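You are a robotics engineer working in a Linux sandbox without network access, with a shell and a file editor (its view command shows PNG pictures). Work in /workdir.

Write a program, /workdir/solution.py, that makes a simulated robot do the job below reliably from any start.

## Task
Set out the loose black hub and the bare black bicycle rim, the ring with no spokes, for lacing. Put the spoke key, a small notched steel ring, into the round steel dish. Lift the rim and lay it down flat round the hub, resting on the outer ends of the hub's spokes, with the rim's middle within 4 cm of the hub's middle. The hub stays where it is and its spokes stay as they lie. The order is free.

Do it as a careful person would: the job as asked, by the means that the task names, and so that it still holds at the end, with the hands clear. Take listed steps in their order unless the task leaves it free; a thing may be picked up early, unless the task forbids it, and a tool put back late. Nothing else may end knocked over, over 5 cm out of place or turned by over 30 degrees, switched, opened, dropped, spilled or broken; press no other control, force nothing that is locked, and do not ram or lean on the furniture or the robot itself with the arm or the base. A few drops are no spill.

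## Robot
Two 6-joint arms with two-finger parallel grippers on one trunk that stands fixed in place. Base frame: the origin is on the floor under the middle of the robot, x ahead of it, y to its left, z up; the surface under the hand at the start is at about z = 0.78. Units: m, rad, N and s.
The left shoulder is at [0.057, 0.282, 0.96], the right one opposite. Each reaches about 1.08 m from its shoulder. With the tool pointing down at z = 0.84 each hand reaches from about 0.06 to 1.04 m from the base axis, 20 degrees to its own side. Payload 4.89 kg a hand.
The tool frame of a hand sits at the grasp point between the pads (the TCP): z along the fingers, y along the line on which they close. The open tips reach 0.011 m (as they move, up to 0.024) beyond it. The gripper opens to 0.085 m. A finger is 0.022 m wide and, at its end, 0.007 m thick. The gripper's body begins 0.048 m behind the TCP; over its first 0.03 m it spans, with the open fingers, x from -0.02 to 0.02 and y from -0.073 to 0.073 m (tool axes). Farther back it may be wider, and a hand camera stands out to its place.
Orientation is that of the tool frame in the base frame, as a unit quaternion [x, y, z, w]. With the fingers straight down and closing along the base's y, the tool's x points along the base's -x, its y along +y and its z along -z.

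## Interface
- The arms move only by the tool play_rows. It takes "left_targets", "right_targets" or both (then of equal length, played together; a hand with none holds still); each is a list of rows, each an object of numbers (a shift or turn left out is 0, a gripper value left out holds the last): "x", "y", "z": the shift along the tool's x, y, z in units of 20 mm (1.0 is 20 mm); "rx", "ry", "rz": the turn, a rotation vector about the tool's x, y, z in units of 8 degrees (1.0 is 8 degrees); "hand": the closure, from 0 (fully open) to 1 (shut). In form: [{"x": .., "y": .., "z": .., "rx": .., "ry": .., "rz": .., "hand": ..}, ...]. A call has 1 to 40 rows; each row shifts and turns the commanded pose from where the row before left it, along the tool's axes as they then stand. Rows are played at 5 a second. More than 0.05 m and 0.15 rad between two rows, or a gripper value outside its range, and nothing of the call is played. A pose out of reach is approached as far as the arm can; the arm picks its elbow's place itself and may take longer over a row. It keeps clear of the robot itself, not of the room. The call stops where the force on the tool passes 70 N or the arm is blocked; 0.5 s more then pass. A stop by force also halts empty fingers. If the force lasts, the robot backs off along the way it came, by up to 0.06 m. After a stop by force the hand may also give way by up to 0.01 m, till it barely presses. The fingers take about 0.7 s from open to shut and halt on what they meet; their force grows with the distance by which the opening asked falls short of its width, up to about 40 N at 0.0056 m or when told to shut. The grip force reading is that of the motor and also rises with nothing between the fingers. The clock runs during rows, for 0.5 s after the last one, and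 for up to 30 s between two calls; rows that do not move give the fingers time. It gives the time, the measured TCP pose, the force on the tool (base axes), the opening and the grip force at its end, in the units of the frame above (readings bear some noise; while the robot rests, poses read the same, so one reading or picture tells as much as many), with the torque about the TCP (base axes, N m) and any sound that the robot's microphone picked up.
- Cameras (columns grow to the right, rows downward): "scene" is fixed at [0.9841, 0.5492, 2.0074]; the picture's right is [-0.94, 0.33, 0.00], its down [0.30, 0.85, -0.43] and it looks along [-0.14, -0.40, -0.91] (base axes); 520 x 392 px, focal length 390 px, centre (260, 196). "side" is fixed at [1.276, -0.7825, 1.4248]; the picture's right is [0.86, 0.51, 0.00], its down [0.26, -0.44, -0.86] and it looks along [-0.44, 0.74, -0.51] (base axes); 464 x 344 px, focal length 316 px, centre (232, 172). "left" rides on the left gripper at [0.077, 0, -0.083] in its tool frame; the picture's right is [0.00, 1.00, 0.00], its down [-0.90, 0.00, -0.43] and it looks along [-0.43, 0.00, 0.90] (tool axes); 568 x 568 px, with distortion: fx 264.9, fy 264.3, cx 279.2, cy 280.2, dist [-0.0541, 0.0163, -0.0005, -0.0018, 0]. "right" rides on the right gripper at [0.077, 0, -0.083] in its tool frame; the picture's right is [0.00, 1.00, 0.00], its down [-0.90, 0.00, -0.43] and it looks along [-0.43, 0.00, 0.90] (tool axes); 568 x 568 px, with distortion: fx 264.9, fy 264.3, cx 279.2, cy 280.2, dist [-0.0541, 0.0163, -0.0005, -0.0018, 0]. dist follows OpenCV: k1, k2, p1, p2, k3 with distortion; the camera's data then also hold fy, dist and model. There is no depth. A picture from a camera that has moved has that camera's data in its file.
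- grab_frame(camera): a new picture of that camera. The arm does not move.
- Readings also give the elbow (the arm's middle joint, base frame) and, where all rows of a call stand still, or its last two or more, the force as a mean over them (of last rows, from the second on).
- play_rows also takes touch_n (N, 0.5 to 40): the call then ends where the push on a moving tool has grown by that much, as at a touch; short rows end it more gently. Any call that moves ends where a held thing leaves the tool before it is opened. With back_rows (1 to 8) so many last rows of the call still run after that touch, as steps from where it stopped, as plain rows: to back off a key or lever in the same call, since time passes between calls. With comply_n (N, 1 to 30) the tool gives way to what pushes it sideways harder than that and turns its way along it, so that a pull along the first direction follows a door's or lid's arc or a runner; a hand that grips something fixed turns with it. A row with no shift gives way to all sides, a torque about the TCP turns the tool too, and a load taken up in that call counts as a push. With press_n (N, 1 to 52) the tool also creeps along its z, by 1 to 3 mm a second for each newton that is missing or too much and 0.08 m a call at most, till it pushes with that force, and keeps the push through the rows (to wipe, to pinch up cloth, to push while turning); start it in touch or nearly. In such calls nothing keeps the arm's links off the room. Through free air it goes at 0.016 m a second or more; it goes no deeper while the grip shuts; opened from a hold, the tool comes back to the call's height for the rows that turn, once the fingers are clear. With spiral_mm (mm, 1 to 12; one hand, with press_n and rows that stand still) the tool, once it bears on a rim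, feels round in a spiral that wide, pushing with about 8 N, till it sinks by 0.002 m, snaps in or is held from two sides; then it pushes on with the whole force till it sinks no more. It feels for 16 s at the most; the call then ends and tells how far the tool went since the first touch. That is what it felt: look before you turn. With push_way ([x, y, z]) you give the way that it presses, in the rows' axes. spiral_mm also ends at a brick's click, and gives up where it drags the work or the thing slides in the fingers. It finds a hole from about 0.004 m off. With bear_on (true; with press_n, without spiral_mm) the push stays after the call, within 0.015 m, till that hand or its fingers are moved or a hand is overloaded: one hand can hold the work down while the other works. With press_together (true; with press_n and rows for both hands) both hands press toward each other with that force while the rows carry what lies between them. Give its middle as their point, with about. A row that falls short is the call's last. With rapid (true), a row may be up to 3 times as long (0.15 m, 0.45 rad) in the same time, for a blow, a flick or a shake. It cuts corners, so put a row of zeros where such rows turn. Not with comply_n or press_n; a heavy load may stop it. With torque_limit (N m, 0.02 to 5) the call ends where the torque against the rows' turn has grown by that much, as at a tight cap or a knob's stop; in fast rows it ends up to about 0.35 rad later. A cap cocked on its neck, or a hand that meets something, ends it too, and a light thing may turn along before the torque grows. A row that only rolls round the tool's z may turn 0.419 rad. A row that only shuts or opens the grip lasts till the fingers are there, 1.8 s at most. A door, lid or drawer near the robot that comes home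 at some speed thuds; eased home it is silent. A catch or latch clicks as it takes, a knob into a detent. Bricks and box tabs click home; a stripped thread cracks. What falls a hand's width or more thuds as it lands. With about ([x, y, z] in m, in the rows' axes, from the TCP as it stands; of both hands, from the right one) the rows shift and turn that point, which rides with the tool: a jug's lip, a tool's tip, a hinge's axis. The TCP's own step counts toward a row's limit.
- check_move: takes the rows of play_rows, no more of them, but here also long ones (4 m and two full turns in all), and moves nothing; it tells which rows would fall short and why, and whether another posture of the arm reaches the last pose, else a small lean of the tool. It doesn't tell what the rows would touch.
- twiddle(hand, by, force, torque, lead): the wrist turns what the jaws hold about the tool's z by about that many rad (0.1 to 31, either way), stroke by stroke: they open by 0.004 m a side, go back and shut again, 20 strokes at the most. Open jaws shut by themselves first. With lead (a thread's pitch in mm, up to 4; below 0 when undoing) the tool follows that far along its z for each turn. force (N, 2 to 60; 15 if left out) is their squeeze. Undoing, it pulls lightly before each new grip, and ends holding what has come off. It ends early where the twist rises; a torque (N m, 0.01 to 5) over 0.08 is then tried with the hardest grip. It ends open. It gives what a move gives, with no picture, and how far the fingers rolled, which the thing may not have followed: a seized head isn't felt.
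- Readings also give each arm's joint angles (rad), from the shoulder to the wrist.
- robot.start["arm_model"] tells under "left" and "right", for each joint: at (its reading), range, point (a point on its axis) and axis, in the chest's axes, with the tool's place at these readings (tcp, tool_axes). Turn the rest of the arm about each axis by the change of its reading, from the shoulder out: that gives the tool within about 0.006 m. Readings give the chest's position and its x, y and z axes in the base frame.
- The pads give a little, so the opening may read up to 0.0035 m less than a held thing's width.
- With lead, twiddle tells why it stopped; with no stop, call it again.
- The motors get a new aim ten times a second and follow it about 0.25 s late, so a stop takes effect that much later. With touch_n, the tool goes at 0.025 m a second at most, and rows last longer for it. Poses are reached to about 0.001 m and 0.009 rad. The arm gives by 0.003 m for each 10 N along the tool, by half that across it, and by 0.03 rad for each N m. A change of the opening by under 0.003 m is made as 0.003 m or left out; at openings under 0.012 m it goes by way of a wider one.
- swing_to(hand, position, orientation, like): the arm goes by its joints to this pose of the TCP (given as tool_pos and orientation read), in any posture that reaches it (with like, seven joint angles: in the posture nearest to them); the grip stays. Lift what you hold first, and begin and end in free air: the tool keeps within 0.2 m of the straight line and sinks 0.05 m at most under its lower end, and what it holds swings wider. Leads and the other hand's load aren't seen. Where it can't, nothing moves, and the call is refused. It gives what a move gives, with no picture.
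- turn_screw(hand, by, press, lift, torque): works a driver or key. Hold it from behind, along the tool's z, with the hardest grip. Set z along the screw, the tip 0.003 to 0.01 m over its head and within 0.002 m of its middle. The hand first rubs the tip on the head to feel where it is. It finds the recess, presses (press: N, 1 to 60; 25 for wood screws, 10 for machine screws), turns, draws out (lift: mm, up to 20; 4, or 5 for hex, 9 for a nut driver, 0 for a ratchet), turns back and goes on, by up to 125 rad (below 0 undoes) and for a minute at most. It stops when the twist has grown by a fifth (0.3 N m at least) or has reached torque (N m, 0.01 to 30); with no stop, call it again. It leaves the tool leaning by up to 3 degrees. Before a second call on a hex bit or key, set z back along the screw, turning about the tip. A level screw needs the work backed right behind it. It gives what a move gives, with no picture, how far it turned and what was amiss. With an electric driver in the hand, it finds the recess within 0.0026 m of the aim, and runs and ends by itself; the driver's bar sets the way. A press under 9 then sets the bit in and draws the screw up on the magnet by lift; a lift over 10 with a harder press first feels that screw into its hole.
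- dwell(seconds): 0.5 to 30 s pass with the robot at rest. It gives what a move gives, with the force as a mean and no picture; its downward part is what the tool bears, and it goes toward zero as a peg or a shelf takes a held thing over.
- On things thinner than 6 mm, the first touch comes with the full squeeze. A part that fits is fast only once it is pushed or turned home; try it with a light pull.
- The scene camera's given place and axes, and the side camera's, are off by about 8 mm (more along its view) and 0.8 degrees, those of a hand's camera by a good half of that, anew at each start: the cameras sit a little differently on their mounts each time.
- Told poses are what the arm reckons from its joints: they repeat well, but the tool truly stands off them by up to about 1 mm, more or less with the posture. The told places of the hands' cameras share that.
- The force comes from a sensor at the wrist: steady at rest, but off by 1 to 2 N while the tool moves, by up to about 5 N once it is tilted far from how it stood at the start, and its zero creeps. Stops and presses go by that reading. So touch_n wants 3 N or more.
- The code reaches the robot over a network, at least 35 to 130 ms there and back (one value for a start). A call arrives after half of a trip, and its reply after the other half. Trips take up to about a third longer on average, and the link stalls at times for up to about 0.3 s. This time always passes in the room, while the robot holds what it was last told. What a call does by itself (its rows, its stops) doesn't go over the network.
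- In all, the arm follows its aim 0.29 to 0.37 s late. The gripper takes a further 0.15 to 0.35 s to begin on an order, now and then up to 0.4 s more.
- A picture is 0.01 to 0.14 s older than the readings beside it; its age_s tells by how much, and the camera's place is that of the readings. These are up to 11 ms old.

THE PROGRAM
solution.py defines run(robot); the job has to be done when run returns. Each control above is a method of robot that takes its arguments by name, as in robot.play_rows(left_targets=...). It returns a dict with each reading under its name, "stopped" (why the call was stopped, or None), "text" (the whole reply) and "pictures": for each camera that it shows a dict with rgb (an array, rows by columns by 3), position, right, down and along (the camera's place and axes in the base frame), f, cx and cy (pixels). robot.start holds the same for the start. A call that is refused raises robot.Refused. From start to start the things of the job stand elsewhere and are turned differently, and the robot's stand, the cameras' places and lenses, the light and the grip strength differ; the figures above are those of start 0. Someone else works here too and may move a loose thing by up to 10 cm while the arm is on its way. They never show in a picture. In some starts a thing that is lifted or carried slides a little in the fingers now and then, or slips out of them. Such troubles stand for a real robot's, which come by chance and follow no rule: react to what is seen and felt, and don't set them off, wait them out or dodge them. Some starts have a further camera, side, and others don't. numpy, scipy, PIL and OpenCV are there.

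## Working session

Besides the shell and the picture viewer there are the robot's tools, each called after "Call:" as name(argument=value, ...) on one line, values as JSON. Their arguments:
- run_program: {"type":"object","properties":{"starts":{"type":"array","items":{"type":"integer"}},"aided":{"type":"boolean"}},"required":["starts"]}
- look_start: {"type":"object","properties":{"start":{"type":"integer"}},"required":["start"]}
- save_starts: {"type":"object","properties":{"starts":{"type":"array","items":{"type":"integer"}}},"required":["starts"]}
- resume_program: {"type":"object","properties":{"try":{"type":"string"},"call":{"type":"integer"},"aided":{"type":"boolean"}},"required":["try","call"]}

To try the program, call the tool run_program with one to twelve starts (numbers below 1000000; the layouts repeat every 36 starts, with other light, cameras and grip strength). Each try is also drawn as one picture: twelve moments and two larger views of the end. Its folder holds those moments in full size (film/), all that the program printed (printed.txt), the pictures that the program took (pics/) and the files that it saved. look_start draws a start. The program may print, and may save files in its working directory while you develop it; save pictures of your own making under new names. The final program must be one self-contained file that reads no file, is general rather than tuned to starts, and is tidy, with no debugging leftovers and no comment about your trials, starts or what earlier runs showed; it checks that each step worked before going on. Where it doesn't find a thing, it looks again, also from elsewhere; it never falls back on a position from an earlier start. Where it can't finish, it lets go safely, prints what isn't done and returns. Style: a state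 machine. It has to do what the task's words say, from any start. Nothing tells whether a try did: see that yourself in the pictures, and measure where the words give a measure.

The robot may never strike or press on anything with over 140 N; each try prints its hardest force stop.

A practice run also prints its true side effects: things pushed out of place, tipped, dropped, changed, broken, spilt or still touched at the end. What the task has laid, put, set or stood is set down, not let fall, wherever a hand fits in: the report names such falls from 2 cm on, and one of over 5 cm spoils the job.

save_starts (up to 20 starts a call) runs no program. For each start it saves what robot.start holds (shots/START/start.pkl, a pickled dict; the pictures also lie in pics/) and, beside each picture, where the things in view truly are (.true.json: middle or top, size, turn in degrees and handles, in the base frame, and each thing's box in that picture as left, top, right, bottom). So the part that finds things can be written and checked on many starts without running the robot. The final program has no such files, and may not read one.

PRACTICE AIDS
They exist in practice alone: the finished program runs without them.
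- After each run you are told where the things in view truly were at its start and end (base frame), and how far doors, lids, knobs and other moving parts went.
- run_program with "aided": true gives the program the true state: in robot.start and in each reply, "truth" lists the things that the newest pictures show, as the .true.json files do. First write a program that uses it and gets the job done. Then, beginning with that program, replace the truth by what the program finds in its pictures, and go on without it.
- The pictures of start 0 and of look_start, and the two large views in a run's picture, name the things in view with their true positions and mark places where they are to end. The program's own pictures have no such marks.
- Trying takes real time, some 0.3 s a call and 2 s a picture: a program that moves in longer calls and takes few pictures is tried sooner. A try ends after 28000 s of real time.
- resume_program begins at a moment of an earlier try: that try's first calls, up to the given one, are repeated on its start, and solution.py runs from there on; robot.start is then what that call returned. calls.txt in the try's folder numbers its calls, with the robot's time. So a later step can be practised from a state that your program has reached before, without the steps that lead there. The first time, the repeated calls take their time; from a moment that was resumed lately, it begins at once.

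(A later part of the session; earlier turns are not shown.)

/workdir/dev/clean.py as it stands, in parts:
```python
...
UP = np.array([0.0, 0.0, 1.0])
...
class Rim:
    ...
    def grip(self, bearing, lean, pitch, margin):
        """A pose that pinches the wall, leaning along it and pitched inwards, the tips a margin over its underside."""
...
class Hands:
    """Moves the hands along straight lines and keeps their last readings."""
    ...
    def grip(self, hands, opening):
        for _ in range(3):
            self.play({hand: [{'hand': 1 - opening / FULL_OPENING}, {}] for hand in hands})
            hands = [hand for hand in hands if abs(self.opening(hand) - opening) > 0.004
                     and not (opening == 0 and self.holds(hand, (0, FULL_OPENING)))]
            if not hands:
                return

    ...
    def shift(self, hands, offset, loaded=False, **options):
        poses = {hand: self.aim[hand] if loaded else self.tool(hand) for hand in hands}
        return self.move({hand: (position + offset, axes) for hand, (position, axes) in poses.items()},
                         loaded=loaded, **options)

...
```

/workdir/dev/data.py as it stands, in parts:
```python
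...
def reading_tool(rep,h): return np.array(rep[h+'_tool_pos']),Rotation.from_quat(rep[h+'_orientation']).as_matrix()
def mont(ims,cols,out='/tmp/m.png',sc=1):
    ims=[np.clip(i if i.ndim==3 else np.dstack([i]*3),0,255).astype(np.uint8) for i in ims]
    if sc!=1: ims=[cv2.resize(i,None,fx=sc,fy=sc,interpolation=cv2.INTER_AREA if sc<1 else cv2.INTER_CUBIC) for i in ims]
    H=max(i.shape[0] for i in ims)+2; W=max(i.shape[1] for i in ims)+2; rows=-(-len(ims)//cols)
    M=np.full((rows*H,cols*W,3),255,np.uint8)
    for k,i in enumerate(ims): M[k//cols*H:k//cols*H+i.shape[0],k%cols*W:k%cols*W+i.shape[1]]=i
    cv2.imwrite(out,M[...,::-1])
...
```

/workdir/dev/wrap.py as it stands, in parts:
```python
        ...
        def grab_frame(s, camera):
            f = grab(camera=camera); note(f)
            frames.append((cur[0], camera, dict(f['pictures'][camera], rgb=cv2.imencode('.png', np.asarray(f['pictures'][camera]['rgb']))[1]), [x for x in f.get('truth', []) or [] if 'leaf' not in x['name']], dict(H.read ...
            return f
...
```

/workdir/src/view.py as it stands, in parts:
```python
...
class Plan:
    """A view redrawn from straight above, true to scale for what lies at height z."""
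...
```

```bash
cd /workdir && cat > dev/trace.py <<'E'
import pickle,sys,numpy as np
F=pickle.load(open(sys.argv[1]+'/frames.pkl','rb'))
for i,(st,cam,p,T,r,m) in enumerate(F):
    h=[x for x in T if x['name']=='spoked rear hub']
    sp=[x for x in T if x['name']=='spoke']
    print(i,st,cam,r['time_s'],h and {k:v for k,v in h[0].items() if k not in('name','size','box')},len(sp))
E
python3 dev/trace.py runs/011_start34 | cut -c1-220; python3 - <<'E'
import pickle
F=pickle.load(open('/workdir/runs/011_start34/frames.pkl','rb'))
for i in (11,12,13,14,15,16,20):
    print(i,F[i][0])
    for x in F[i][3]:
        if x['name']=='spoke' : print('   ',{k:v for k,v in x.items() if k not in ('name','box')})
E
```

```text
0 calibrate_cameras left 1.5 {'centre': [0.637, 0.29, 0.812], 'yaw': -90.0, 'tilt': 90, 'foot_top_z': [0.784, 0.84]} 11
1 calibrate_cameras right 1.5 {'centre': [0.637, 0.29, 0.812], 'yaw': -90.0, 'tilt': 90, 'foot_top_z': [0.784, 0.84]} 11
2 calibrate_cameras left 4.1 {'centre': [0.637, 0.29, 0.812], 'yaw': -90.0, 'tilt': 90, 'foot_top_z': [0.784, 0.84]} 11
3 calibrate_cameras right 4.1 {'centre': [0.637, 0.29, 0.812], 'yaw': -90.0, 'tilt': 90, 'foot_top_z': [0.784, 0.84]} 11
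4 calibrate_cameras left 6.7 {'centre': [0.637, 0.29, 0.812], 'yaw': -90.0, 'tilt': 90, 'foot_top_z': [0.784, 0.84]} 11
5 calibrate_cameras right 6.7 {'centre': [0.637, 0.29, 0.812], 'yaw': -90.0, 'tilt': 90, 'foot_top_z': [0.784, 0.84]} 11
6 calibrate_cameras left 9.7 {'centre': [0.637, 0.29, 0.812], 'yaw': -90.0, 'tilt': 90, 'foot_top_z': [0.784, 0.84]} 11
7 calibrate_cameras right 9.7 {'centre': [0.637, 0.29, 0.812], 'yaw': -90.0, 'tilt': 90, 'foot_top_z': [0.784, 0.84]} 11
8 seek_hub left 17.4 {'centre': [0.637, 0.29, 0.812], 'yaw': -90.0, 'tilt': 90, 'foot_top_z': [0.784, 0.84]} 12
9 seek_dish right 22.8 {'centre': [0.637, 0.29, 0.812], 'yaw': -90.0, 'tilt': 90, 'foot_top_z': [0.784, 0.84]} 9
10 seek_key right 23.8 {'centre': [0.637, 0.29, 0.812], 'yaw': -90.0, 'tilt': 90, 'foot_top_z': [0.784, 0.84]} 9
11 seek_key right 26.2 {'centre': [0.637, 0.29, 0.812], 'yaw': -90.0, 'tilt': 90, 'foot_top_z': [0.784, 0.84]} 12
12 take_key right 27.8 {'centre': [0.637, 0.29, 0.812], 'yaw': -90.0, 'tilt': 90, 'foot_top_z': [0.784, 0.84]} 12
13 take_key right 32.4 {'centre': [0.637, 0.29, 0.812], 'yaw': -90.0, 'tilt': 90, 'foot_top_z': [0.784, 0.84]} 12
14 lay_key right 42.1 {'centre': [0.637, 0.29, 0.813], 'yaw': -90.0, 'tilt': 90, 'foot_top_z': [0.784, 0.841]} 8
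15 seek_key right 49.6 {'centre': [0.637, 0.291, 0.813], 'yaw': -90.0, 'tilt': 90, 'foot_top_z': [0.783, 0.842]} 8
16 seek_rim left 54.4 {'centre': [0.637, 0.292, 0.813], 'yaw': -90.0, 'tilt': 90, 'foot_top_z': [0.783, 0.842]} 12
17 seek_rim left 56.8 {'centre': [0.637, 0.292, 0.813], 'yaw': -91.0, 'tilt': 90, 'foot_top_z': [0.782, 0.843]} 0
18 take_rim left 61.6 {'centre': [0.637, 0.293, 0.813], 'yaw': -91.0, 'tilt': 90, 'foot_top_z': [0.782, 0.843]} 2
19 take_rim right 61.6 {'centre': [0.637, 0.293, 0.813], 'yaw': -91.0, 'tilt': 90, 'foot_top_z': [0.782, 0.843]} 1
20 seek_rim left 92.5 {'centre': [0.637, 0.296, 0.813], 'yaw': -92.0, 'tilt': 90, 'foot_top_z': [0.78, 0.845]} 12
21 seek_rim left 95.0 {'centre': [0.637, 0.296, 0.813], 'yaw': -92.0, 'tilt': 90, 'foot_top_z': [0.78, 0.845]} 0
22 seek_key right 99.2 {'centre': [0.637, 0.296, 0.813], 'yaw': -92.0, 'tilt': 90, 'foot_top_z': [0.78, 0.845]} 9
11 seek_key
    {'centre': [0.618, 0.138, 0.804], 'moves': 'turns', 'axis': [-1.0, 0.0, 0.0], 'pivot': [0.61, 0.27, 0.823], 'now': -38.3, 'shut_open': [-132.0, 132.0]}
    {'centre': [0.569, 0.148, 0.809], 'moves': 'turns', 'axis': [-1.0, 0.0, 0.0], 'pivot': [0.605, 0.275, 0.829], 'now': -58.8, 'shut_open': [-132.0, 132.0]}
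    {'centre': [0.622, 0.151, 0.809], 'moves': 'turns', 'axis': [-1.0, 0.0, 0.0], 'pivot': [0.61, 0.282, 0.833], 'now': -80.5, 'shut_open': [-132.0, 132.0]}
    {'centre': [0.614, 0.134, 0.796], 'moves': 'turns', 'axis': [-1.0, 0.0, 0.0], 'pivot': [0.61, 0.268, 0.808], 'now': 5.0, 'shut_open': [-132.0, 132.0]}
    {'centre': [0.579, 0.137, 0.798], 'moves': 'turns', 'axis': [-1.0, 0.0, 0.0], 'pivot': [0.605, 0.268, 0.816], 'now': -17.7, 'shut_open': [-132.0, 132.0]}
    {'centre': [0.656, 0.141, 0.806], 'moves': 'turns', 'axis': [-1.0, 0.0, 0.0], 'pivot': [0.665, 0.273, 0.826], 'now': -49.0, 'shut_open': [-132.0, 132.0]}
    {'centre': [0.653, 0.155, 0.809], 'moves': 'turns', 'axis': [-1.0, 0.0, 0.0], 'pivot': [0.665, 0.286, 0.834], 'now': -90.7, 'shut_open': [-132.0, 132.0]}
    {'centre': [0.658, 0.134, 0.798], 'moves': 'turns', 'axis': [-1.0, 0.0, 0.0], 'pivot': [0.665, 0.267, 0.812], 'now': -5.8, 'shut_open': [-132.0, 132.0]}
    {'centre': [0.59, 0.138, 0.791], 'moves': 'turns', 'axis': [-1.0, 0.0, 0.0], 'pivot': [0.605, 0.27, 0.801], 'now': 25.8, 'shut_open': [-132.0, 132.0]}
    {'centre': [0.559, 0.166, 0.812], 'moves': 'turns', 'axis': [-1.0, 0.0, 0.0], 'pivot': [0.605, 0.29, 0.834], 'now': -100.3, 'shut_open': [-132.0, 132.0]}
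    {'centre': [0.611, 0.142, 0.79], 'moves': 'turns', 'axis': [-1.0, 0.0, 0.0], 'pivot': [0.61, 0.275, 0.795], 'now': 47.9, 'shut_open': [-132.0, 132.0]}
    {'centre': [0.661, 0.139, 0.791], 'moves': 'turns', 'axis': [-1.0, 0.0, 0.0], 'pivot': [0.665, 0.273, 0.797], 'now': 37.3, 'shut_open': [-132.0, 132.0]}
12 take_key
    {'centre': [0.618, 0.138, 0.804], 'moves': 'turns', 'axis': [-1.0, 0.0, 0.0], 'pivot': [0.61, 0.27, 0.823], 'now': -38.3, 'shut_open': [-132.0, 132.0]}
    {'centre': [0.614, 0.134, 0.796], 'moves': 'turns', 'axis': [-1.0, 0.0, 0.0], 'pivot': [0.61, 0.268, 0.808], 'now': 5.0, 'shut_open': [-132.0, 132.0]}
    {'centre': [0.579, 0.137, 0.798], 'moves': 'turns', 'axis': [-1.0, 0.0, 0.0], 'pivot': [0.605, 0.268, 0.816], 'now': -17.7, 'shut_open': [-132.0, 132.0]}
    {'centre': [0.622, 0.151, 0.809], 'moves': 'turns', 'axis': [-1.0, 0.0, 0.0], 'pivot': [0.61, 0.282, 0.833], 'now': -80.5, 'shut_open': [-132.0, 132.0]}
    {'centre': [0.569, 0.148, 0.809], 'moves': 'turns', 'axis': [-1.0, 0.0, 0.0], 'pivot': [0.605, 0.275, 0.829], 'now': -58.8, 'shut_open': [-132.0, 132.0]}
    {'centre': [0.656, 0.141, 0.806], 'moves': 'turns', 'axis': [-1.0, 0.0, 0.0], 'pivot': [0.665, 0.273, 0.826], 'now': -49.0, 'shut_open': [-132.0, 132.0]}
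    {'centre': [0.658, 0.134, 0.798], 'moves': 'turns', 'axis': [-1.0, 0.0, 0.0], 'pivot': [0.665, 0.267, 0.812], 'now': -5.8, 'shut_open': [-132.0, 132.0]}
    {'centre': [0.59, 0.138, 0.791], 'moves': 'turns', 'axis': [-1.0, 0.0, 0.0], 'pivot': [0.605, 0.27, 0.801], 'now': 25.8, 'shut_open': [-132.0, 132.0]}
    {'centre': [0.611, 0.142, 0.79], 'moves': 'turns', 'axis': [-1.0, 0.0, 0.0], 'pivot': [0.61, 0.275, 0.795], 'now': 47.9, 'shut_open': [-132.0, 132.0]}
    {'centre': [0.653, 0.155, 0.809], 'moves': 'turns', 'axis': [-1.0, 0.0, 0.0], 'pivot': [0.665, 0.286, 0.834], 'now': -90.7, 'shut_open': [-132.0, 132.0]}
    {'centre': [0.602, 0.148, 0.788], 'moves': 'turns', 'axis': [-1.0, 0.0, 0.0], 'pivot': [0.605, 0.282, 0.791], 'now': 68.7, 'shut_open': [-132.0, 132.0]}
    {'centre': [0.661, 0.139, 0.791], 'moves': 'turns', 'axis': [-1.0, 0.0, 0.0], 'pivot': [0.665, 0.273, 0.797], 'now': 37.3, 'shut_open': [-132.0, 132.0]}
13 take_key
    {'centre': [0.579, 0.137, 0.798], 'moves': 'turns', 'axis': [-1.0, 0.0, 0.0], 'pivot': [0.605, 0.268, 0.816], 'now': -17.7, 'shut_open': [-132.0, 132.0]}
    {'centre': [0.569, 0.148, 0.809], 'moves': 'turns', 'axis': [-1.0, 0.0, 0.0], 'pivot': [0.605, 0.275, 0.829], 'now': -58.8, 'shut_open': [-132.0, 132.0]}
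    {'centre': [0.59, 0.138, 0.791], 'moves': 'turns', 'axis': [-1.0, 0.0, 0.0], 'pivot': [0.605, 0.27, 0.801], 'now': 25.8, 'shut_open': [-132.0, 132.0]}
    {'centre': [0.614, 0.134, 0.796], 'moves': 'turns', 'axis': [-1.0, 0.0, 0.0], 'pivot': [0.61, 0.268, 0.808], 'now': 5.0, 'shut_open': [-132.0, 132.0]}
    {'centre': [0.559, 0.166, 0.812], 'moves': 'turns', 'axis': [-1.0, 0.0, 0.0], 'pivot': [0.605, 0.29, 0.834], 'now': -100.3, 'shut_open': [-132.0, 132.0]}
    {'centre': [0.618, 0.138, 0.804], 'moves': 'turns', 'axis': [-1.0, 0.0, 0.0], 'pivot': [0.61, 0.27, 0.823], 'now': -38.3, 'shut_open': [-132.0, 132.0]}
    {'centre': [0.611, 0.142, 0.79], 'moves': 'turns', 'axis': [-1.0, 0.0, 0.0], 'pivot': [0.61, 0.275, 0.795], 'now': 47.9, 'shut_open': [-132.0, 132.0]}
    {'centre': [0.602, 0.148, 0.788], 'moves': 'turns', 'axis': [-1.0, 0.0, 0.0], 'pivot': [0.605, 0.282, 0.791], 'now': 68.7, 'shut_open': [-132.0, 132.0]}
    {'centre': [0.622, 0.151, 0.809], 'moves': 'turns', 'axis': [-1.0, 0.0, 0.0], 'pivot': [0.61, 0.282, 0.833], 'now': -80.5, 'shut_open': [-132.0, 132.0]}
    {'centre': [0.658, 0.134, 0.798], 'moves': 'turns', 'axis': [-1.0, 0.0, 0.0], 'pivot': [0.665, 0.267, 0.812], 'now': -5.8, 'shut_open': [-132.0, 132.0]}
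    {'centre': [0.656, 0.141, 0.806], 'moves': 'turns', 'axis': [-1.0, 0.0, 0.0], 'pivot': [0.665, 0.273, 0.826], 'now': -49.0, 'shut_open': [-132.0, 132.0]}
    {'centre': [0.661, 0.139, 0.791], 'moves': 'turns', 'axis': [-1.0, 0.0, 0.0], 'pivot': [0.665, 0.273, 0.797], 'now': 37.3, 'shut_open': [-132.0, 132.0]}
14 lay_key
    {'centre': [0.579, 0.138, 0.799], 'moves': 'turns', 'axis': [-1.0, 0.0, 0.0], 'pivot': [0.605, 0.268, 0.817], 'now': -18.9, 'shut_open': [-132.0, 132.0]}
    {'centre': [0.569, 0.149, 0.805], 'moves': 'turns', 'axis': [-1.0, 0.0, 0.0], 'pivot': [0.605, 0.276, 0.83], 'now': -62.0, 'shut_open': [-132.0, 132.0]}
    {'centre': [0.59, 0.138, 0.791], 'moves': 'turns', 'axis': [-1.0, 0.0, 0.0], 'pivot': [0.605, 0.271, 0.802], 'now': 24.5, 'shut_open': [-132.0, 132.0]}
    {'centre': [0.546, 0.423, 0.805], 'moves': 'turns', 'axis': [-1.0, 0.0, 0.0], 'pivot': [0.605, 0.305, 0.83], 'now': 60.7, 'shut_open': [-132.0, 132.0]}
    {'centre': [0.561, 0.438, 0.798], 'moves': 'turns', 'axis': [-1.0, 0.0, 0.0], 'pivot': [0.605, 0.313, 0.816], 'now': 17.0, 'shut_open': [-132.0, 132.0]}
    {'centre': [0.552, 0.17, 0.808], 'moves': 'turns', 'axis': [-1.0, 0.0, 0.0], 'pivot': [0.605, 0.291, 0.835], 'now': -103.5, 'shut_open': [-132.0, 132.0]}
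    {'centre': [0.614, 0.135, 0.797], 'moves': 'turns', 'axis': [-1.0, 0.0, 0.0], 'pivot': [0.61, 0.268, 0.809], 'now': 3.8, 'shut_open': [-132.0, 132.0]}
    {'centre': [0.618, 0.139, 0.804], 'moves': 'turns', 'axis': [-1.0, 0.0, 0.0], 'pivot': [0.61, 0.271, 0.824], 'now': -39.5, 'shut_open': [-132.0, 132.0]}
15 seek_key
    {'centre': [0.545, 0.424, 0.805], 'moves': 'turns', 'axis': [-1.0, 0.0, 0.0], 'pivot': [0.605, 0.307, 0.829], 'now': 58.5, 'shut_open': [-132.0, 132.0]}
    {'centre': [0.561, 0.439, 0.798], 'moves': 'turns', 'axis': [-1.0, 0.0, 0.0], 'pivot': [0.605, 0.314, 0.815], 'now': 14.8, 'shut_open': [-132.0, 132.0]}
    {'centre': [0.581, 0.442, 0.791], 'moves': 'turns', 'axis': [-1.0, 0.0, 0.0], 'pivot': [0.605, 0.31, 0.8], 'now': -28.9, 'shut_open': [-132.0, 132.0]}
    {'centre': [0.619, 0.444, 0.804], 'moves': 'turns', 'axis': [-1.0, 0.0, 0.0], 'pivot': [0.61, 0.312, 0.823], 'now': 35.1, 'shut_open': [-132.0, 132.0]}
    {'centre': [0.616, 0.447, 0.796], 'moves': 'turns', 'axis': [-1.0, 0.0, 0.0], 'pivot': [0.61, 0.313, 0.807], 'now': -8.2, 'shut_open': [-132.0, 132.0]}
    {'centre': [0.622, 0.432, 0.809], 'moves': 'turns', 'axis': [-1.0, 0.0, 0.0], 'pivot': [0.61, 0.3, 0.833], 'now': 77.4, 'shut_open': [-132.0, 132.0]}
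    {'centre': [0.601, 0.432, 0.788], 'moves': 'turns', 'axis': [-1.0, 0.0, 0.0], 'pivot': [0.605, 0.298, 0.791], 'now': -71.8, 'shut_open': [-132.0, 132.0]}
    {'centre': [0.614, 0.439, 0.79], 'moves': 'turns', 'axis': [-1.0, 0.0, 0.0], 'pivot': [0.61, 0.305, 0.795], 'now': -51.0, 'shut_open': [-132.0, 132.0]}
16 seek_rim
    {'centre': [0.732, 0.414, 0.81], 'moves': 'turns', 'axis': [-1.0, 0.01, 0.0], 'pivot': [0.67, 0.297, 0.834], 'now': 87.7, 'shut_open': [-132.0, 132.0]}
    {'centre': [0.714, 0.158, 0.809], 'moves': 'turns', 'axis': [-1.0, 0.01, 0.0], 'pivot': [0.67, 0.282, 0.833], 'now': -75.2, 'shut_open': [-132.0, 132.0]}
    {'centre': [0.653, 0.158, 0.81], 'moves': 'turns', 'axis': [-1.0, 0.01, 0.0], 'pivot': [0.665, 0.29, 0.835], 'now': -95.1, 'shut_open': [-132.0, 132.0]}
    {'centre': [0.714, 0.435, 0.805], 'moves': 'turns', 'axis': [-1.0, 0.01, 0.0], 'pivot': [0.67, 0.31, 0.826], 'now': 45.0, 'shut_open': [-132.0, 132.0]}
    {'centre': [0.701, 0.142, 0.803], 'moves': 'turns', 'axis': [-1.0, 0.01, 0.0], 'pivot': [0.67, 0.271, 0.822], 'now': -32.4, 'shut_open': [-132.0, 132.0]}
    {'centre': [0.656, 0.144, 0.807], 'moves': 'turns', 'axis': [-1.0, 0.01, 0.0], 'pivot': [0.665, 0.276, 0.828], 'now': -53.6, 'shut_open': [-132.0, 132.0]}
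    {'centre': [0.653, 0.436, 0.808], 'moves': 'turns', 'axis': [-1.0, 0.01, 0.0], 'pivot': [0.665, 0.304, 0.831], 'now': 65.8, 'shut_open': [-132.0, 132.0]}
    {'centre': [0.622, 0.155, 0.81], 'moves': 'turns', 'axis': [-1.0, 0.01, 0.0], 'pivot': [0.61, 0.286, 0.834], 'now': -84.9, 'shut_open': [-132.0, 132.0]}
    {'centre': [0.622, 0.433, 0.809], 'moves': 'turns', 'axis': [-1.0, 0.01, 0.0], 'pivot': [0.61, 0.301, 0.833], 'now': 76.2, 'shut_open': [-132.0, 132.0]}
    {'centre': [0.705, 0.443, 0.798], 'moves': 'turns', 'axis': [-1.0, 0.01, 0.0], 'pivot': [0.67, 0.314, 0.811], 'now': 1.5, 'shut_open': [-132.0, 132.0]}
    {'centre': [0.687, 0.138, 0.796], 'moves': 'turns', 'axis': [-1.0, 0.01, 0.0], 'pivot': [0.67, 0.27, 0.806], 'now': 11.1, 'shut_open': [-132.0, 132.0]}
    {'centre': [0.658, 0.136, 0.8], 'moves': 'turns', 'axis': [-1.0, 0.01, 0.0], 'pivot': [0.665, 0.269, 0.814], 'now': -10.5, 'shut_open': [-132.0, 132.0]}
20 seek_rim
    {'centre': [0.733, 0.419, 0.809], 'moves': 'turns', 'axis': [-1.0, 0.03, 0.0], 'pivot': [0.67, 0.303, 0.833], 'now': 80.3, 'shut_open': [-132.0, 132.0]}
    {'centre': [0.714, 0.163, 0.809], 'moves': 'turns', 'axis': [-1.0, 0.03, 0.0], 'pivot': [0.67, 0.288, 0.834], 'now': -82.7, 'shut_open': [-132.0, 132.0]}
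    {'centre': [0.654, 0.164, 0.81], 'moves': 'turns', 'axis': [-1.0, 0.03, 0.0], 'pivot': [0.665, 0.295, 0.835], 'now': -102.2, 'shut_open': [-132.0, 132.0]}
    {'centre': [0.7, 0.147, 0.805], 'moves': 'turns', 'axis': [-1.0, 0.03, 0.0], 'pivot': [0.669, 0.276, 0.824], 'now': -40.2, 'shut_open': [-132.0, 132.0]}
    {'centre': [0.715, 0.439, 0.804], 'moves': 'turns', 'axis': [-1.0, 0.03, 0.0], 'pivot': [0.67, 0.314, 0.823], 'now': 37.3, 'shut_open': [-132.0, 132.0]}
    {'centre': [0.656, 0.149, 0.807], 'moves': 'turns', 'axis': [-1.0, 0.03, 0.0], 'pivot': [0.665, 0.281, 0.83], 'now': -61.2, 'shut_open': [-132.0, 132.0]}
    {'centre': [0.621, 0.162, 0.81], 'moves': 'turns', 'axis': [-1.0, 0.03, 0.0], 'pivot': [0.61, 0.293, 0.835], 'now': -92.2, 'shut_open': [-132.0, 132.0]}
    {'centre': [0.653, 0.441, 0.807], 'moves': 'turns', 'axis': [-1.0, 0.03, 0.0], 'pivot': [0.665, 0.31, 0.829], 'now': 58.2, 'shut_open': [-132.0, 132.0]}
    {'centre': [0.686, 0.14, 0.797], 'moves': 'turns', 'axis': [-1.0, 0.03, 0.0], 'pivot': [0.669, 0.272, 0.809], 'now': 3.3, 'shut_open': [-132.0, 132.0]}
    {'centre': [0.705, 0.446, 0.796], 'moves': 'turns', 'axis': [-1.0, 0.03, 0.0], 'pivot': [0.67, 0.317, 0.808], 'now': -6.3, 'shut_open': [-132.0, 132.0]}
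    {'centre': [0.658, 0.14, 0.801], 'moves': 'turns', 'axis': [-1.0, 0.03, 0.0], 'pivot': [0.664, 0.273, 0.817], 'now': -18.3, 'shut_open': [-132.0, 132.0]}
    {'centre': [0.622, 0.44, 0.808], 'moves': 'turns', 'axis': [-1.0, 0.03, 0.0], 'pivot': [0.61, 0.308, 0.832], 'now': 68.7, 'shut_open': [-132.0, 132.0]}
```

```bash
cd /workdir && cat dev/data.py | head -50; cat > dev/fr.py <<'E'
import pickle,sys,cv2,numpy as np
sys.path.insert(0,'/workdir/dev')
F=pickle.load(open(sys.argv[1]+'/frames.pkl','rb'))
cols=int(sys.argv[2]); sc=float(sys.argv[3])
ims=[]
for i in map(int,sys.argv[4:]):
    im=cv2.imdecode(F[i][2]['rgb'],1)[...,::-1].copy()
    im=cv2.resize(im,None,fx=sc,fy=sc,interpolation=cv2.INTER_AREA if sc<1 else cv2.INTER_CUBIC)
    cv2.putText(im,'%d %s %s'%(i,F[i][0],F[i][1]),(5,15),0,.5,(0,255,255),1); ims.append(im)
while len(ims)%cols: ims.append(ims[0]*0)
cv2.imwrite('/tmp/m.png',np.vstack([np.hstack(ims[i:i+cols]) for i in range(0,len(ims),cols)]))
E
python3 dev/fr.py runs/011_start34 2 1 12 13 16 20
```

```text
import json,glob,pickle,os,sys
import numpy as np, cv2
from scipy.spatial.transform import Rotation
np.set_printoptions(precision=4, suppress=True, linewidth=170)
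def pic(path):
    d=json.load(open(path[:-4]+'.json')); d['rgb']=cv2.imread(path)[...,::-1].copy(); return d
def tool_from_cam(p):
    A=np.array([p['right'],p['down'],p['along']]).T
    return A
def tool_of(p, ref):
    """ref: (picture, tool) of the same hand"""
    p0,(t0,R0)=ref
    A0=tool_from_cam(p0); A=tool_from_cam(p); R=A@A0.T@R0
    return np.array(p['position'])+R@R0.T@(t0-np.array(p0['position'])),R
def reading_tool(rep,h): return np.array(rep[h+'_tool_pos']),Rotation.from_quat(rep[h+'_orientation']).as_matrix()
def mont(ims,cols,out='/tmp/m.png',sc=1):
    ims=[np.clip(i if i.ndim==3 else np.dstack([i]*3),0,255).astype(np.uint8) for i in ims]
    if sc!=1: ims=[cv2.resize(i,None,fx=sc,fy=sc,interpolation=cv2.INTER_AREA if sc<1 else cv2.INTER_CUBIC) for i in ims]
    H=max(i.shape[0] for i in ims)+2; W=max(i.shape[1] for i in ims)+2; rows=-(-len(ims)//cols)
    M=np.full((rows*H,cols*W,3),255,np.uint8)
    for k,i in enumerate(ims): M[k//cols*H:k//cols*H+i.shape[0],k%cols*W:k%cols*W+i.shape[1]]=i
    cv2.imwrite(out,M[...,::-1])
def load_views(run, ns):
    """list of (tag, hand, View, truth dict); calibrated with the c* views"""
    F=pickle.load(open(run+'/frames.pkl','rb')); out=[]; M={}
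    mk=lambda f,m: ns['View'](f[2],reading_tool(f[4],f[1]),f[4][f[1]+'_opening'],m)
    for h in ('left','right'):
        m=ns['calibrate']([mk(f,np.zeros(6)) for f in F if f[1]==h and f[0] in('c0','c1','c2','c3','survey')][:4]); M[h]=m
    T={}
    for f in F:
        now={t['name']:t for t in f[3]}
        T=dict(T,**now)
        if f[1] in M: out.append((f[0],f[1],mk(f,M[f[1]] if M[f[1]] is not None else np.zeros(6)),dict(T),set(now)))
    return out,M
```

View /tmp/m.png

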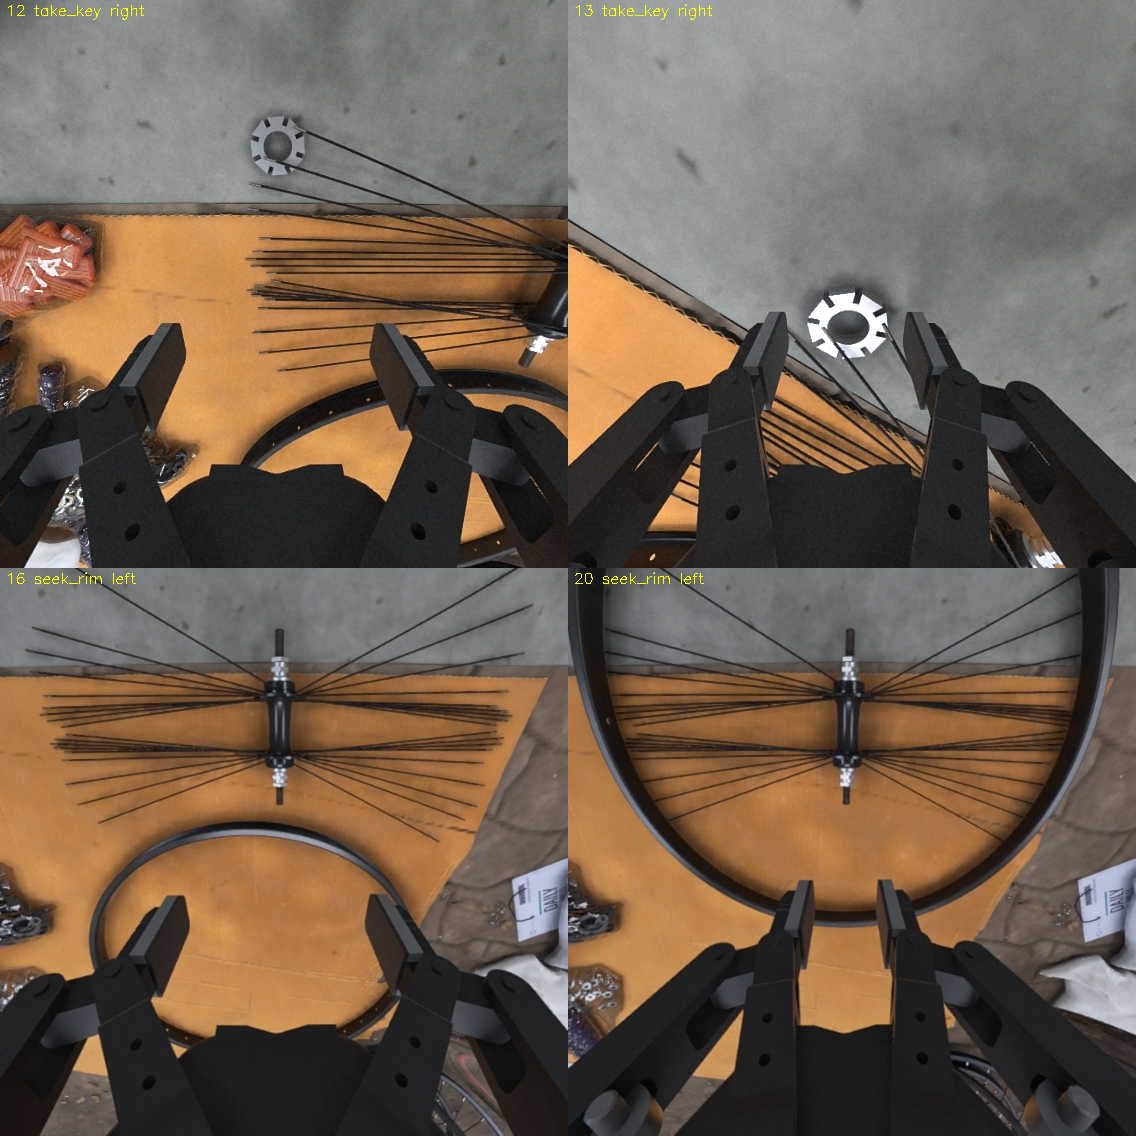

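```bash
cd /workdir && cat >> dev/data.py <<'E'
def run_views(run, ns):
    F=pickle.load(open(run+'/frames.pkl','rb')); out=[]; T={}
    for st,cam,p,truth,rep,m in F:
        T=dict(T,**{t['name']:t for t in truth})
        p=dict(p,rgb=cv2.imdecode(p['rgb'],1))
        out.append((st,cam,ns['View'](p,reading_tool(rep,cam),rep[cam+'_opening'],m),dict(T),truth))
    return out
E
cat > /tmp/a.py <<'E'
import sys; sys.path.insert(0,'/workdir/dev')
from data import *; import clean as C
ims=[]
for run,idx in (('runs/011_start34',(8,16)),('runs/010_start12',(8,17))):
    V=run_views(run,vars(C))
    for i in idx:
        st,cam,v,T,_=V[i]
        p=C.Plan(v,np.array([.637-.04,.29-.14,0]),.18,.0007,.79); ims.append(p.rgb[::-1,::-1]*p.seen[::-1,::-1,None])
mont(ims,2)
E
python3 /tmp/a.py
```

```text
(no output)
```

View /tmp/m.png

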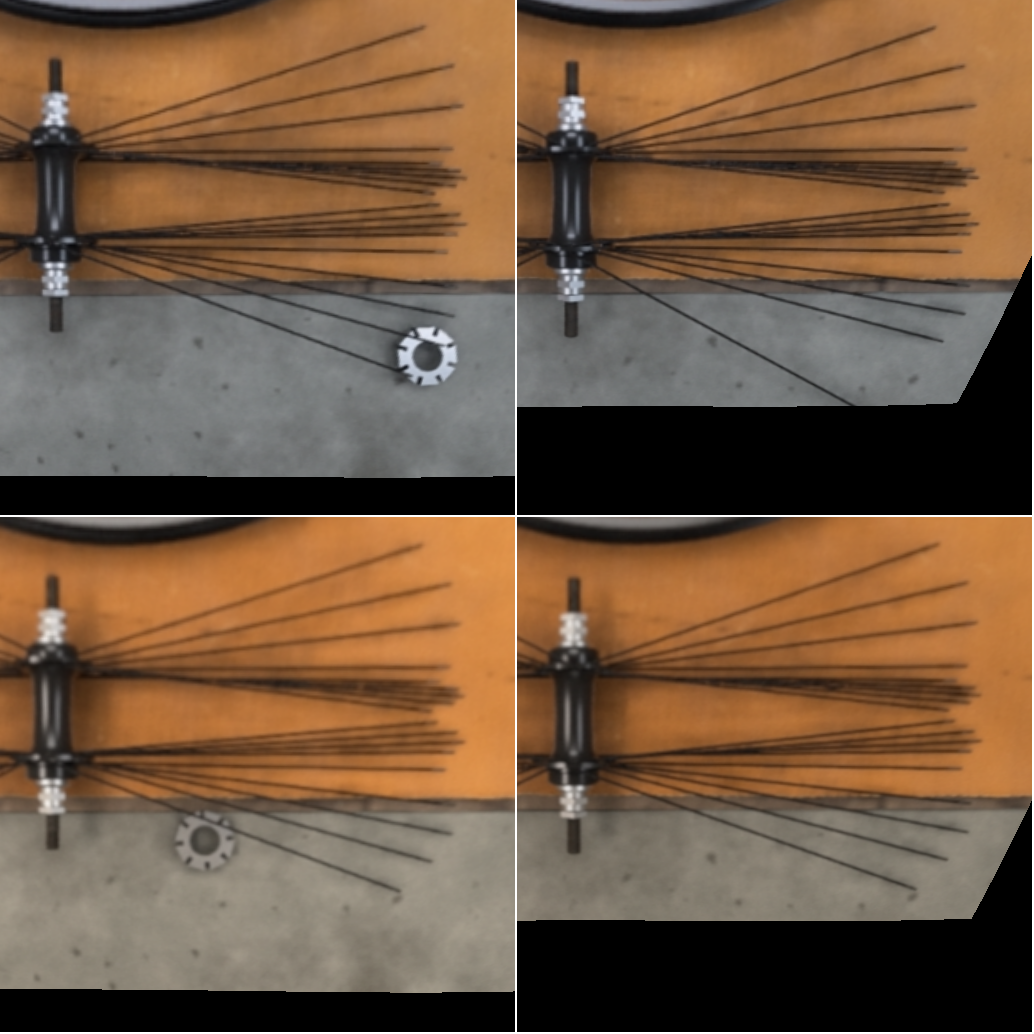

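```bash
cd /workdir && sed -n 20,45p runs/011_start34/calls.txt | cut -c1-150; cat dev/truth.py | head -20; python3 - <<'E'
import json,glob,numpy as np
rows=[]
for s in range(36):
    T={}
    for f in glob.glob('/workdir/shots/%d/pics/*.true.json'%s):
        d=json.load(open(f)); d=d if isinstance(d,list) else d.get('things',d)
        for t in d:
            T.setdefault(t['name'],t)
    k=np.array(T['spoke key']['centre']);h=np.array(T['spoked rear hub']['centre']) if 'spoked rear hub' in T else None
    if h is None: print(s,'nohub'); continue
    rows.append((s,*(k-h)[:2].round(3)))
for r in sorted(rows,key=lambda r:-r[1]): print(r)
E
```

```text
20 23.9 s grab_frame
21 26.2 s play_rows
22 26.2 s grab_frame
23 27.8 s play_rows
24 27.8 s grab_frame
25 29.8 s play_rows
26 32.4 s play_rows
27 32.5 s grab_frame
28 35.5 s play_rows
29 36.4 s play_rows
30 38.4 s play_rows
31 42.1 s play_rows
32 42.2 s grab_frame
33 43.7 s play_rows
34 45.4 s play_rows
35 46.9 s play_rows
36 48.0 s play_rows
37 49.6 s play_rows
38 49.7 s grab_frame
39 51.4 s play_rows
40 54.4 s play_rows
41 54.5 s grab_frame
42 56.8 s play_rows
43 56.9 s grab_frame
44 61.6 s play_rows
45 61.6 s grab_frame
import json,glob,pickle,os
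import numpy as np
def truth(s):
    T={}; sp=[]
    for f in sorted(glob.glob(f'/workdir/shots/{s}/pics/*.true.json')):
        for t in json.load(open(f))['things']:
            if t['name']=='spoke':
                if not any(x['pivot']==t['pivot'] for x in sp): sp.append(t)
            else: T[t['name']]=t
    T['spokes']=sp
    return T
def start(s): return pickle.load(open(f'/workdir/shots/{s}/start.pkl','rb'))
def starts(): return sorted(int(x) for x in os.listdir('/workdir/shots'))
if __name__=='__main__':
    for s in starts():
        T=truth(s); d=start(s)
        print(s, list(d['pictures']), 'L',d['left_tool_pos'],'R',d['right_tool_pos'],'chest',d['chest position'])
        for k,t in T.items():
            if k!='spokes': print('    ',k,t['centre'],t['size'],t['yaw'],t['tilt'],t['foot_top_z'])
(12, np.float64(-0.087), np.float64(-0.104))
(16, np.float64(-0.107), np.float64(-0.536))
(15, np.float64(-0.111), np.float64(-0.439))
(34, np.float64(-0.111), np.float64(-0.259))
(19, np.float64(-0.121), np.float64(-0.389))
(14, np.float64(-0.133), np.float64(-0.214))
(21, np.float64(-0.144), np.float64(-0.122))
(7, np.float64(-0.148), np.float64(-0.153))
(3, np.float64(-0.149), np.float64(-0.205))
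(31, np.float64(-0.153), np.float64(-0.236))
(26, np.float64(-0.157), np.float64(-0.134))
(20, np.float64(-0.162), np.float64(-0.358))
(27, np.float64(-0.162), np.float64(-0.184))
(28, np.float64(-0.163), np.float64(-0.146))
(11, np.float64(-0.178), np.float64(-0.063))
(5, np.float64(-0.18), np.float64(-0.172))
(32, np.float64(-0.181), np.float64(-0.257))
(4, np.float64(-0.202), np.float64(-0.212))
(35, np.float64(-0.203), np.float64(-0.344))
(2, np.float64(-0.205), np.float64(-0.115))
(10, np.float64(-0.206), np.float64(-0.318))
(6, np.float64(-0.208), np.float64(-0.175))
(18, np.float64(-0.215), np.float64(-0.408))
(24, np.float64(-0.223), np.float64(-0.312))
(8, np.float64(-0.226), np.float64(-0.323))
(30, np.float64(-0.226), np.float64(-0.279))
(33, np.float64(-0.227), np.float64(-0.303))
(9, np.float64(-0.234), np.float64(0.005))
(29, np.float64(-0.236), np.float64(-0.273))
(0, np.float64(-0.24), np.float64(-0.237))
(25, np.float64(-0.25), np.float64(-0.191))
(1, np.float64(-0.252), np.float64(-0.406))
(22, np.float64(-0.277), np.float64(-0.208))
(23, np.float64(-0.278), np.float64(-0.304))
(13, np.float64(-0.311), np.float64(-0.202))
(17, np.float64(-0.32), np.float64(-0.14))
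```

```bash
cd /workdir && cp solution.py /tmp/sol_wrap.py && cat > solution.py <<'E'
import numpy as np
def run(robot):
    for i in range(10):
        f=robot.grab_frame(camera='right')
        sp=[x for x in f['truth'] if x['name']=='spoke' and x['centre'][1]<.29]
        sp.sort(key=lambda x:x['centre'][0])
        h=[x for x in f['truth'] if 'hub' in x['name']]
        print(i,[(x['centre'],x['now']) for x in sp[:3]],h and h[0]['centre'])
        robot.dwell(seconds=2 if i<5 else 8)
E
```

```text
(no output)
```

Call:
resume_program(try="011_start34", call=31, aided=true)

```text
start 34: the program ran to its end; ended at 98 s after 20 calls; force stops 0; side effects: spoke was changed; spoke was changed; spoke key is still touched; picture: runs/012_start34/film.png
truly, at the start (base frame, m): spoke key middle [0.526, 0.031, 0.784], turned 94.0 degrees; steel parts dish middle [0.389, -0.191, 0.801], turned -42.0 degrees; bicycle rim middle [1.046, 0.246, 0.799], turned -87.0 degrees; spoked rear hub middle [0.637, 0.29, 0.812], turned -90.0 degrees; reflector bag middle [0.632, -0.214, 0.811], turned -90.0 degrees; spoke middle [0.622, 0.429, 0.809], turned to 80.3 degrees (shut -132.0, open 132.0); spoke middle [0.546, 0.422, 0.805], turned to 61.5 degrees (shut -132.0, open 132.0); spoke middle [0.653, 0.433, 0.808], turned to 69.9 degrees (shut -132.0, open 132.0); spoke middle [0.619, 0.442, 0.804], turned to 38.1 degrees (shut -132.0, open 132.0); spoke middle [0.561, 0.437, 0.798], turned to 17.8 degrees (shut -132.0, open 132.0); spoke middle [0.657, 0.444, 0.802], turned to 27.4 degrees (shut -132.0, open 132.0); spoke middle [0.616, 0.445, 0.796], turned to -5.2 degrees (shut -132.0, open 132.0); spoke middle [0.611, 0.424, 0.787], turned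 to -89.2 degrees (shut -132.0, open 132.0); spoke middle [0.601, 0.431, 0.788], turned to -68.9 degrees (shut -132.0, open 132.0); spoke middle [0.582, 0.441, 0.791], turned to -25.8 degrees (shut -132.0, open 132.0); spoke middle [0.614, 0.438, 0.79], turned to -48.0 degrees (shut -132.0, open 132.0)
truly, at the end (base frame, m): spoke key middle [0.393, -0.189, 0.841], turned 93.0 degrees; steel parts dish middle [0.389, -0.191, 0.801], turned -42.0 degrees; bicycle rim middle [1.046, 0.246, 0.799], turned -87.0 degrees; spoked rear hub middle [0.638, 0.298, 0.813], turned -92.0 degrees; rear axle nut middle [0.37, -0.39, 0.784], turned -90.0 degrees; reflector bag middle [0.632, -0.214, 0.811], turned -90.0 degrees; front axle nut middle [0.38, -0.425, 0.784], turned -90.0 degrees; spanner middle [0.43, -0.5, 0.784], turned -8.0 degrees; spoke middle [0.546, 0.435, 0.803], turned to 45.8 degrees (shut -132.0, open 132.0); spoke middle [0.56, 0.446, 0.796], turned to 1.7 degrees (shut -132.0, open 132.0); spoke middle [0.58, 0.148, 0.801], turned to -34.1 degrees (shut -132.0, open 132.0); spoke middle [0.59, 0.145, 0.794], turned to 9.3 degrees (shut -132.0, open 132.0); spoke middle [0.571, 0.162, 0.807], turned to -76.6 degrees (shut -132.0, open 132.0); spoke middle [0.581, 0.446, 0.789], turned to -41.7 degrees (shut -132.0, open 132.0); spoke middle [0.614, 0.143, 0.8], turned to -11.5 degrees (shut -132.0, open 132.0); spoke middle [0.611, 0.146, 0.792], turned to 31.7 degrees (shut -132.0, open 132.0)
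truly, parts that move: spoke turns from -132 (shut) to 132 (open) degrees: 80.3 at the start, 80.3 to 80.3 on the way, 80.3 at the end; spoke turns from -132 (shut) to 132 (open) degrees: 61.5 at the start, 61.5 to 61.5 on the way, 61.5 at the end; spoke turns from -132 (shut) to 132 (open) degrees: 69.9 at the start, 69.9 to 69.9 on the way, 69.9 at the end; spoke turns from -132 (shut) to 132 (open) degrees: 38.1 at the start, 38.1 to 38.1 on the way, 38.1 at the end; spoke turns from -132 (shut) to 132 (open) degrees: 17.8 at the start, 17.8 to 17.8 on the way, 17.8 at the end; spoke turns from -132 (shut) to 132 (open) degrees: 27.4 at the start, 27.4 to 27.4 on the way, 27.4 at the end; spoke turns from -132 (shut) to 132 (open) degrees: -5.2 at the start, -5.2 to -5.2 on the way, -5.2 at the end; spoke turns from -132 (shut) to 132 (open) degrees: -89.2 at the start, -89.2 to -89.2 on the way, -89.2 at the end
0 [([0.553, 0.17, 0.808], -103.7), ([0.569, 0.149, 0.805], -62.0), ([0.579, 0.138, 0.799], -18.9)] [0.637, 0.29, 0.813]
1 [([0.546, 0.174, 0.808], -104.5), ([0.569, 0.15, 0.806], -62.7), ([0.579, 0.138, 0.799], -19.6)] [0.637, 0.291, 0.813]
2 [([0.541, 0.178, 0.808], -105.6), ([0.569, 0.151, 0.806], -63.5), ([0.579, 0.139, 0.799], -20.4)] [0.637, 0.291, 0.813]
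3 [([0.54, 0.178, 0.808], -106.3), ([0.57, 0.151, 0.806], -64.2), ([0.579, 0.139, 0.799], -21.2)] [0.637, 0.291, 0.813]
4 [([0.54, 0.179, 0.808], -106.9), ([0.57, 0.152, 0.806], -64.9), ([0.58, 0.14, 0.799], -21.9)] [0.637, 0.292, 0.813]
5 [([0.54, 0.18, 0.808], -107.6), ([0.57, 0.152, 0.806], -65.6), ([0.58, 0.14, 0.8], -22.6)] [0.637, 0.292, 0.813]
6 [([0.539, 0.183, 0.808], -109.8), ([0.57, 0.154, 0.806], -67.8), ([0.58, 0.142, 0.8], -24.8)] [0.637, 0.293, 0.813]
7 [([0.57, 0.156, 0.806], -69.9), ([0.58, 0.143, 0.8], -27.1), ([0.589, 0.141, 0.793], 16.3)] [0.637, 0.294, 0.813]
8 [([0.571, 0.158, 0.806], -72.2), ([0.58, 0.145, 0.801], -29.4), ([0.59, 0.142, 0.793], 14.0)] [0.637, 0.295, 0.813]
9 [([0.571, 0.16, 0.807], -74.4), ([0.58, 0.147, 0.801], -31.8), ([0.59, 0.143, 0.793], 11.7)] [0.638, 0.296, 0.813]
```

```bash
cd /workdir && cat > dev/exp_head.py <<'E'


def run(robot):
    H=Hands(robot)
    def show(tag):
        f=robot.grab_frame(camera='right')
        sp=[x for x in f['truth'] if x['name']=='spoke' and x['centre'][1]<.29]
        sp.sort(key=lambda x:x['centre'][0])
        k=[x for x in f['truth'] if 'key' in x['name']]
        print(tag,H.reading['time_s'],H.reading['right_opening'],H.reading['right_ft_force'],[(x['centre'],x['now']) for x in sp[:3]],k and k[0]['centre'])
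    def dwell(s): H.reading=robot.dwell(seconds=s)
E
cat dev/clean.py dev/exp_head.py > solution.py; cat >> solution.py <<'E'
    show('down'); dwell(3); show('wait')
    H.grip(['right'],0); show('grip'); dwell(3); show('wait')
    H.shift(['right'],UP*.002); show('up'); 
    for i in range(4):
        H.shift(['right'],np.array([-.015,-.026,0])/3); show('slide'); dwell(2); show('wait')
    H.shift(['right'],UP*.02); show('up'); dwell(4); show('wait')
E
```

```text
(no output)
```

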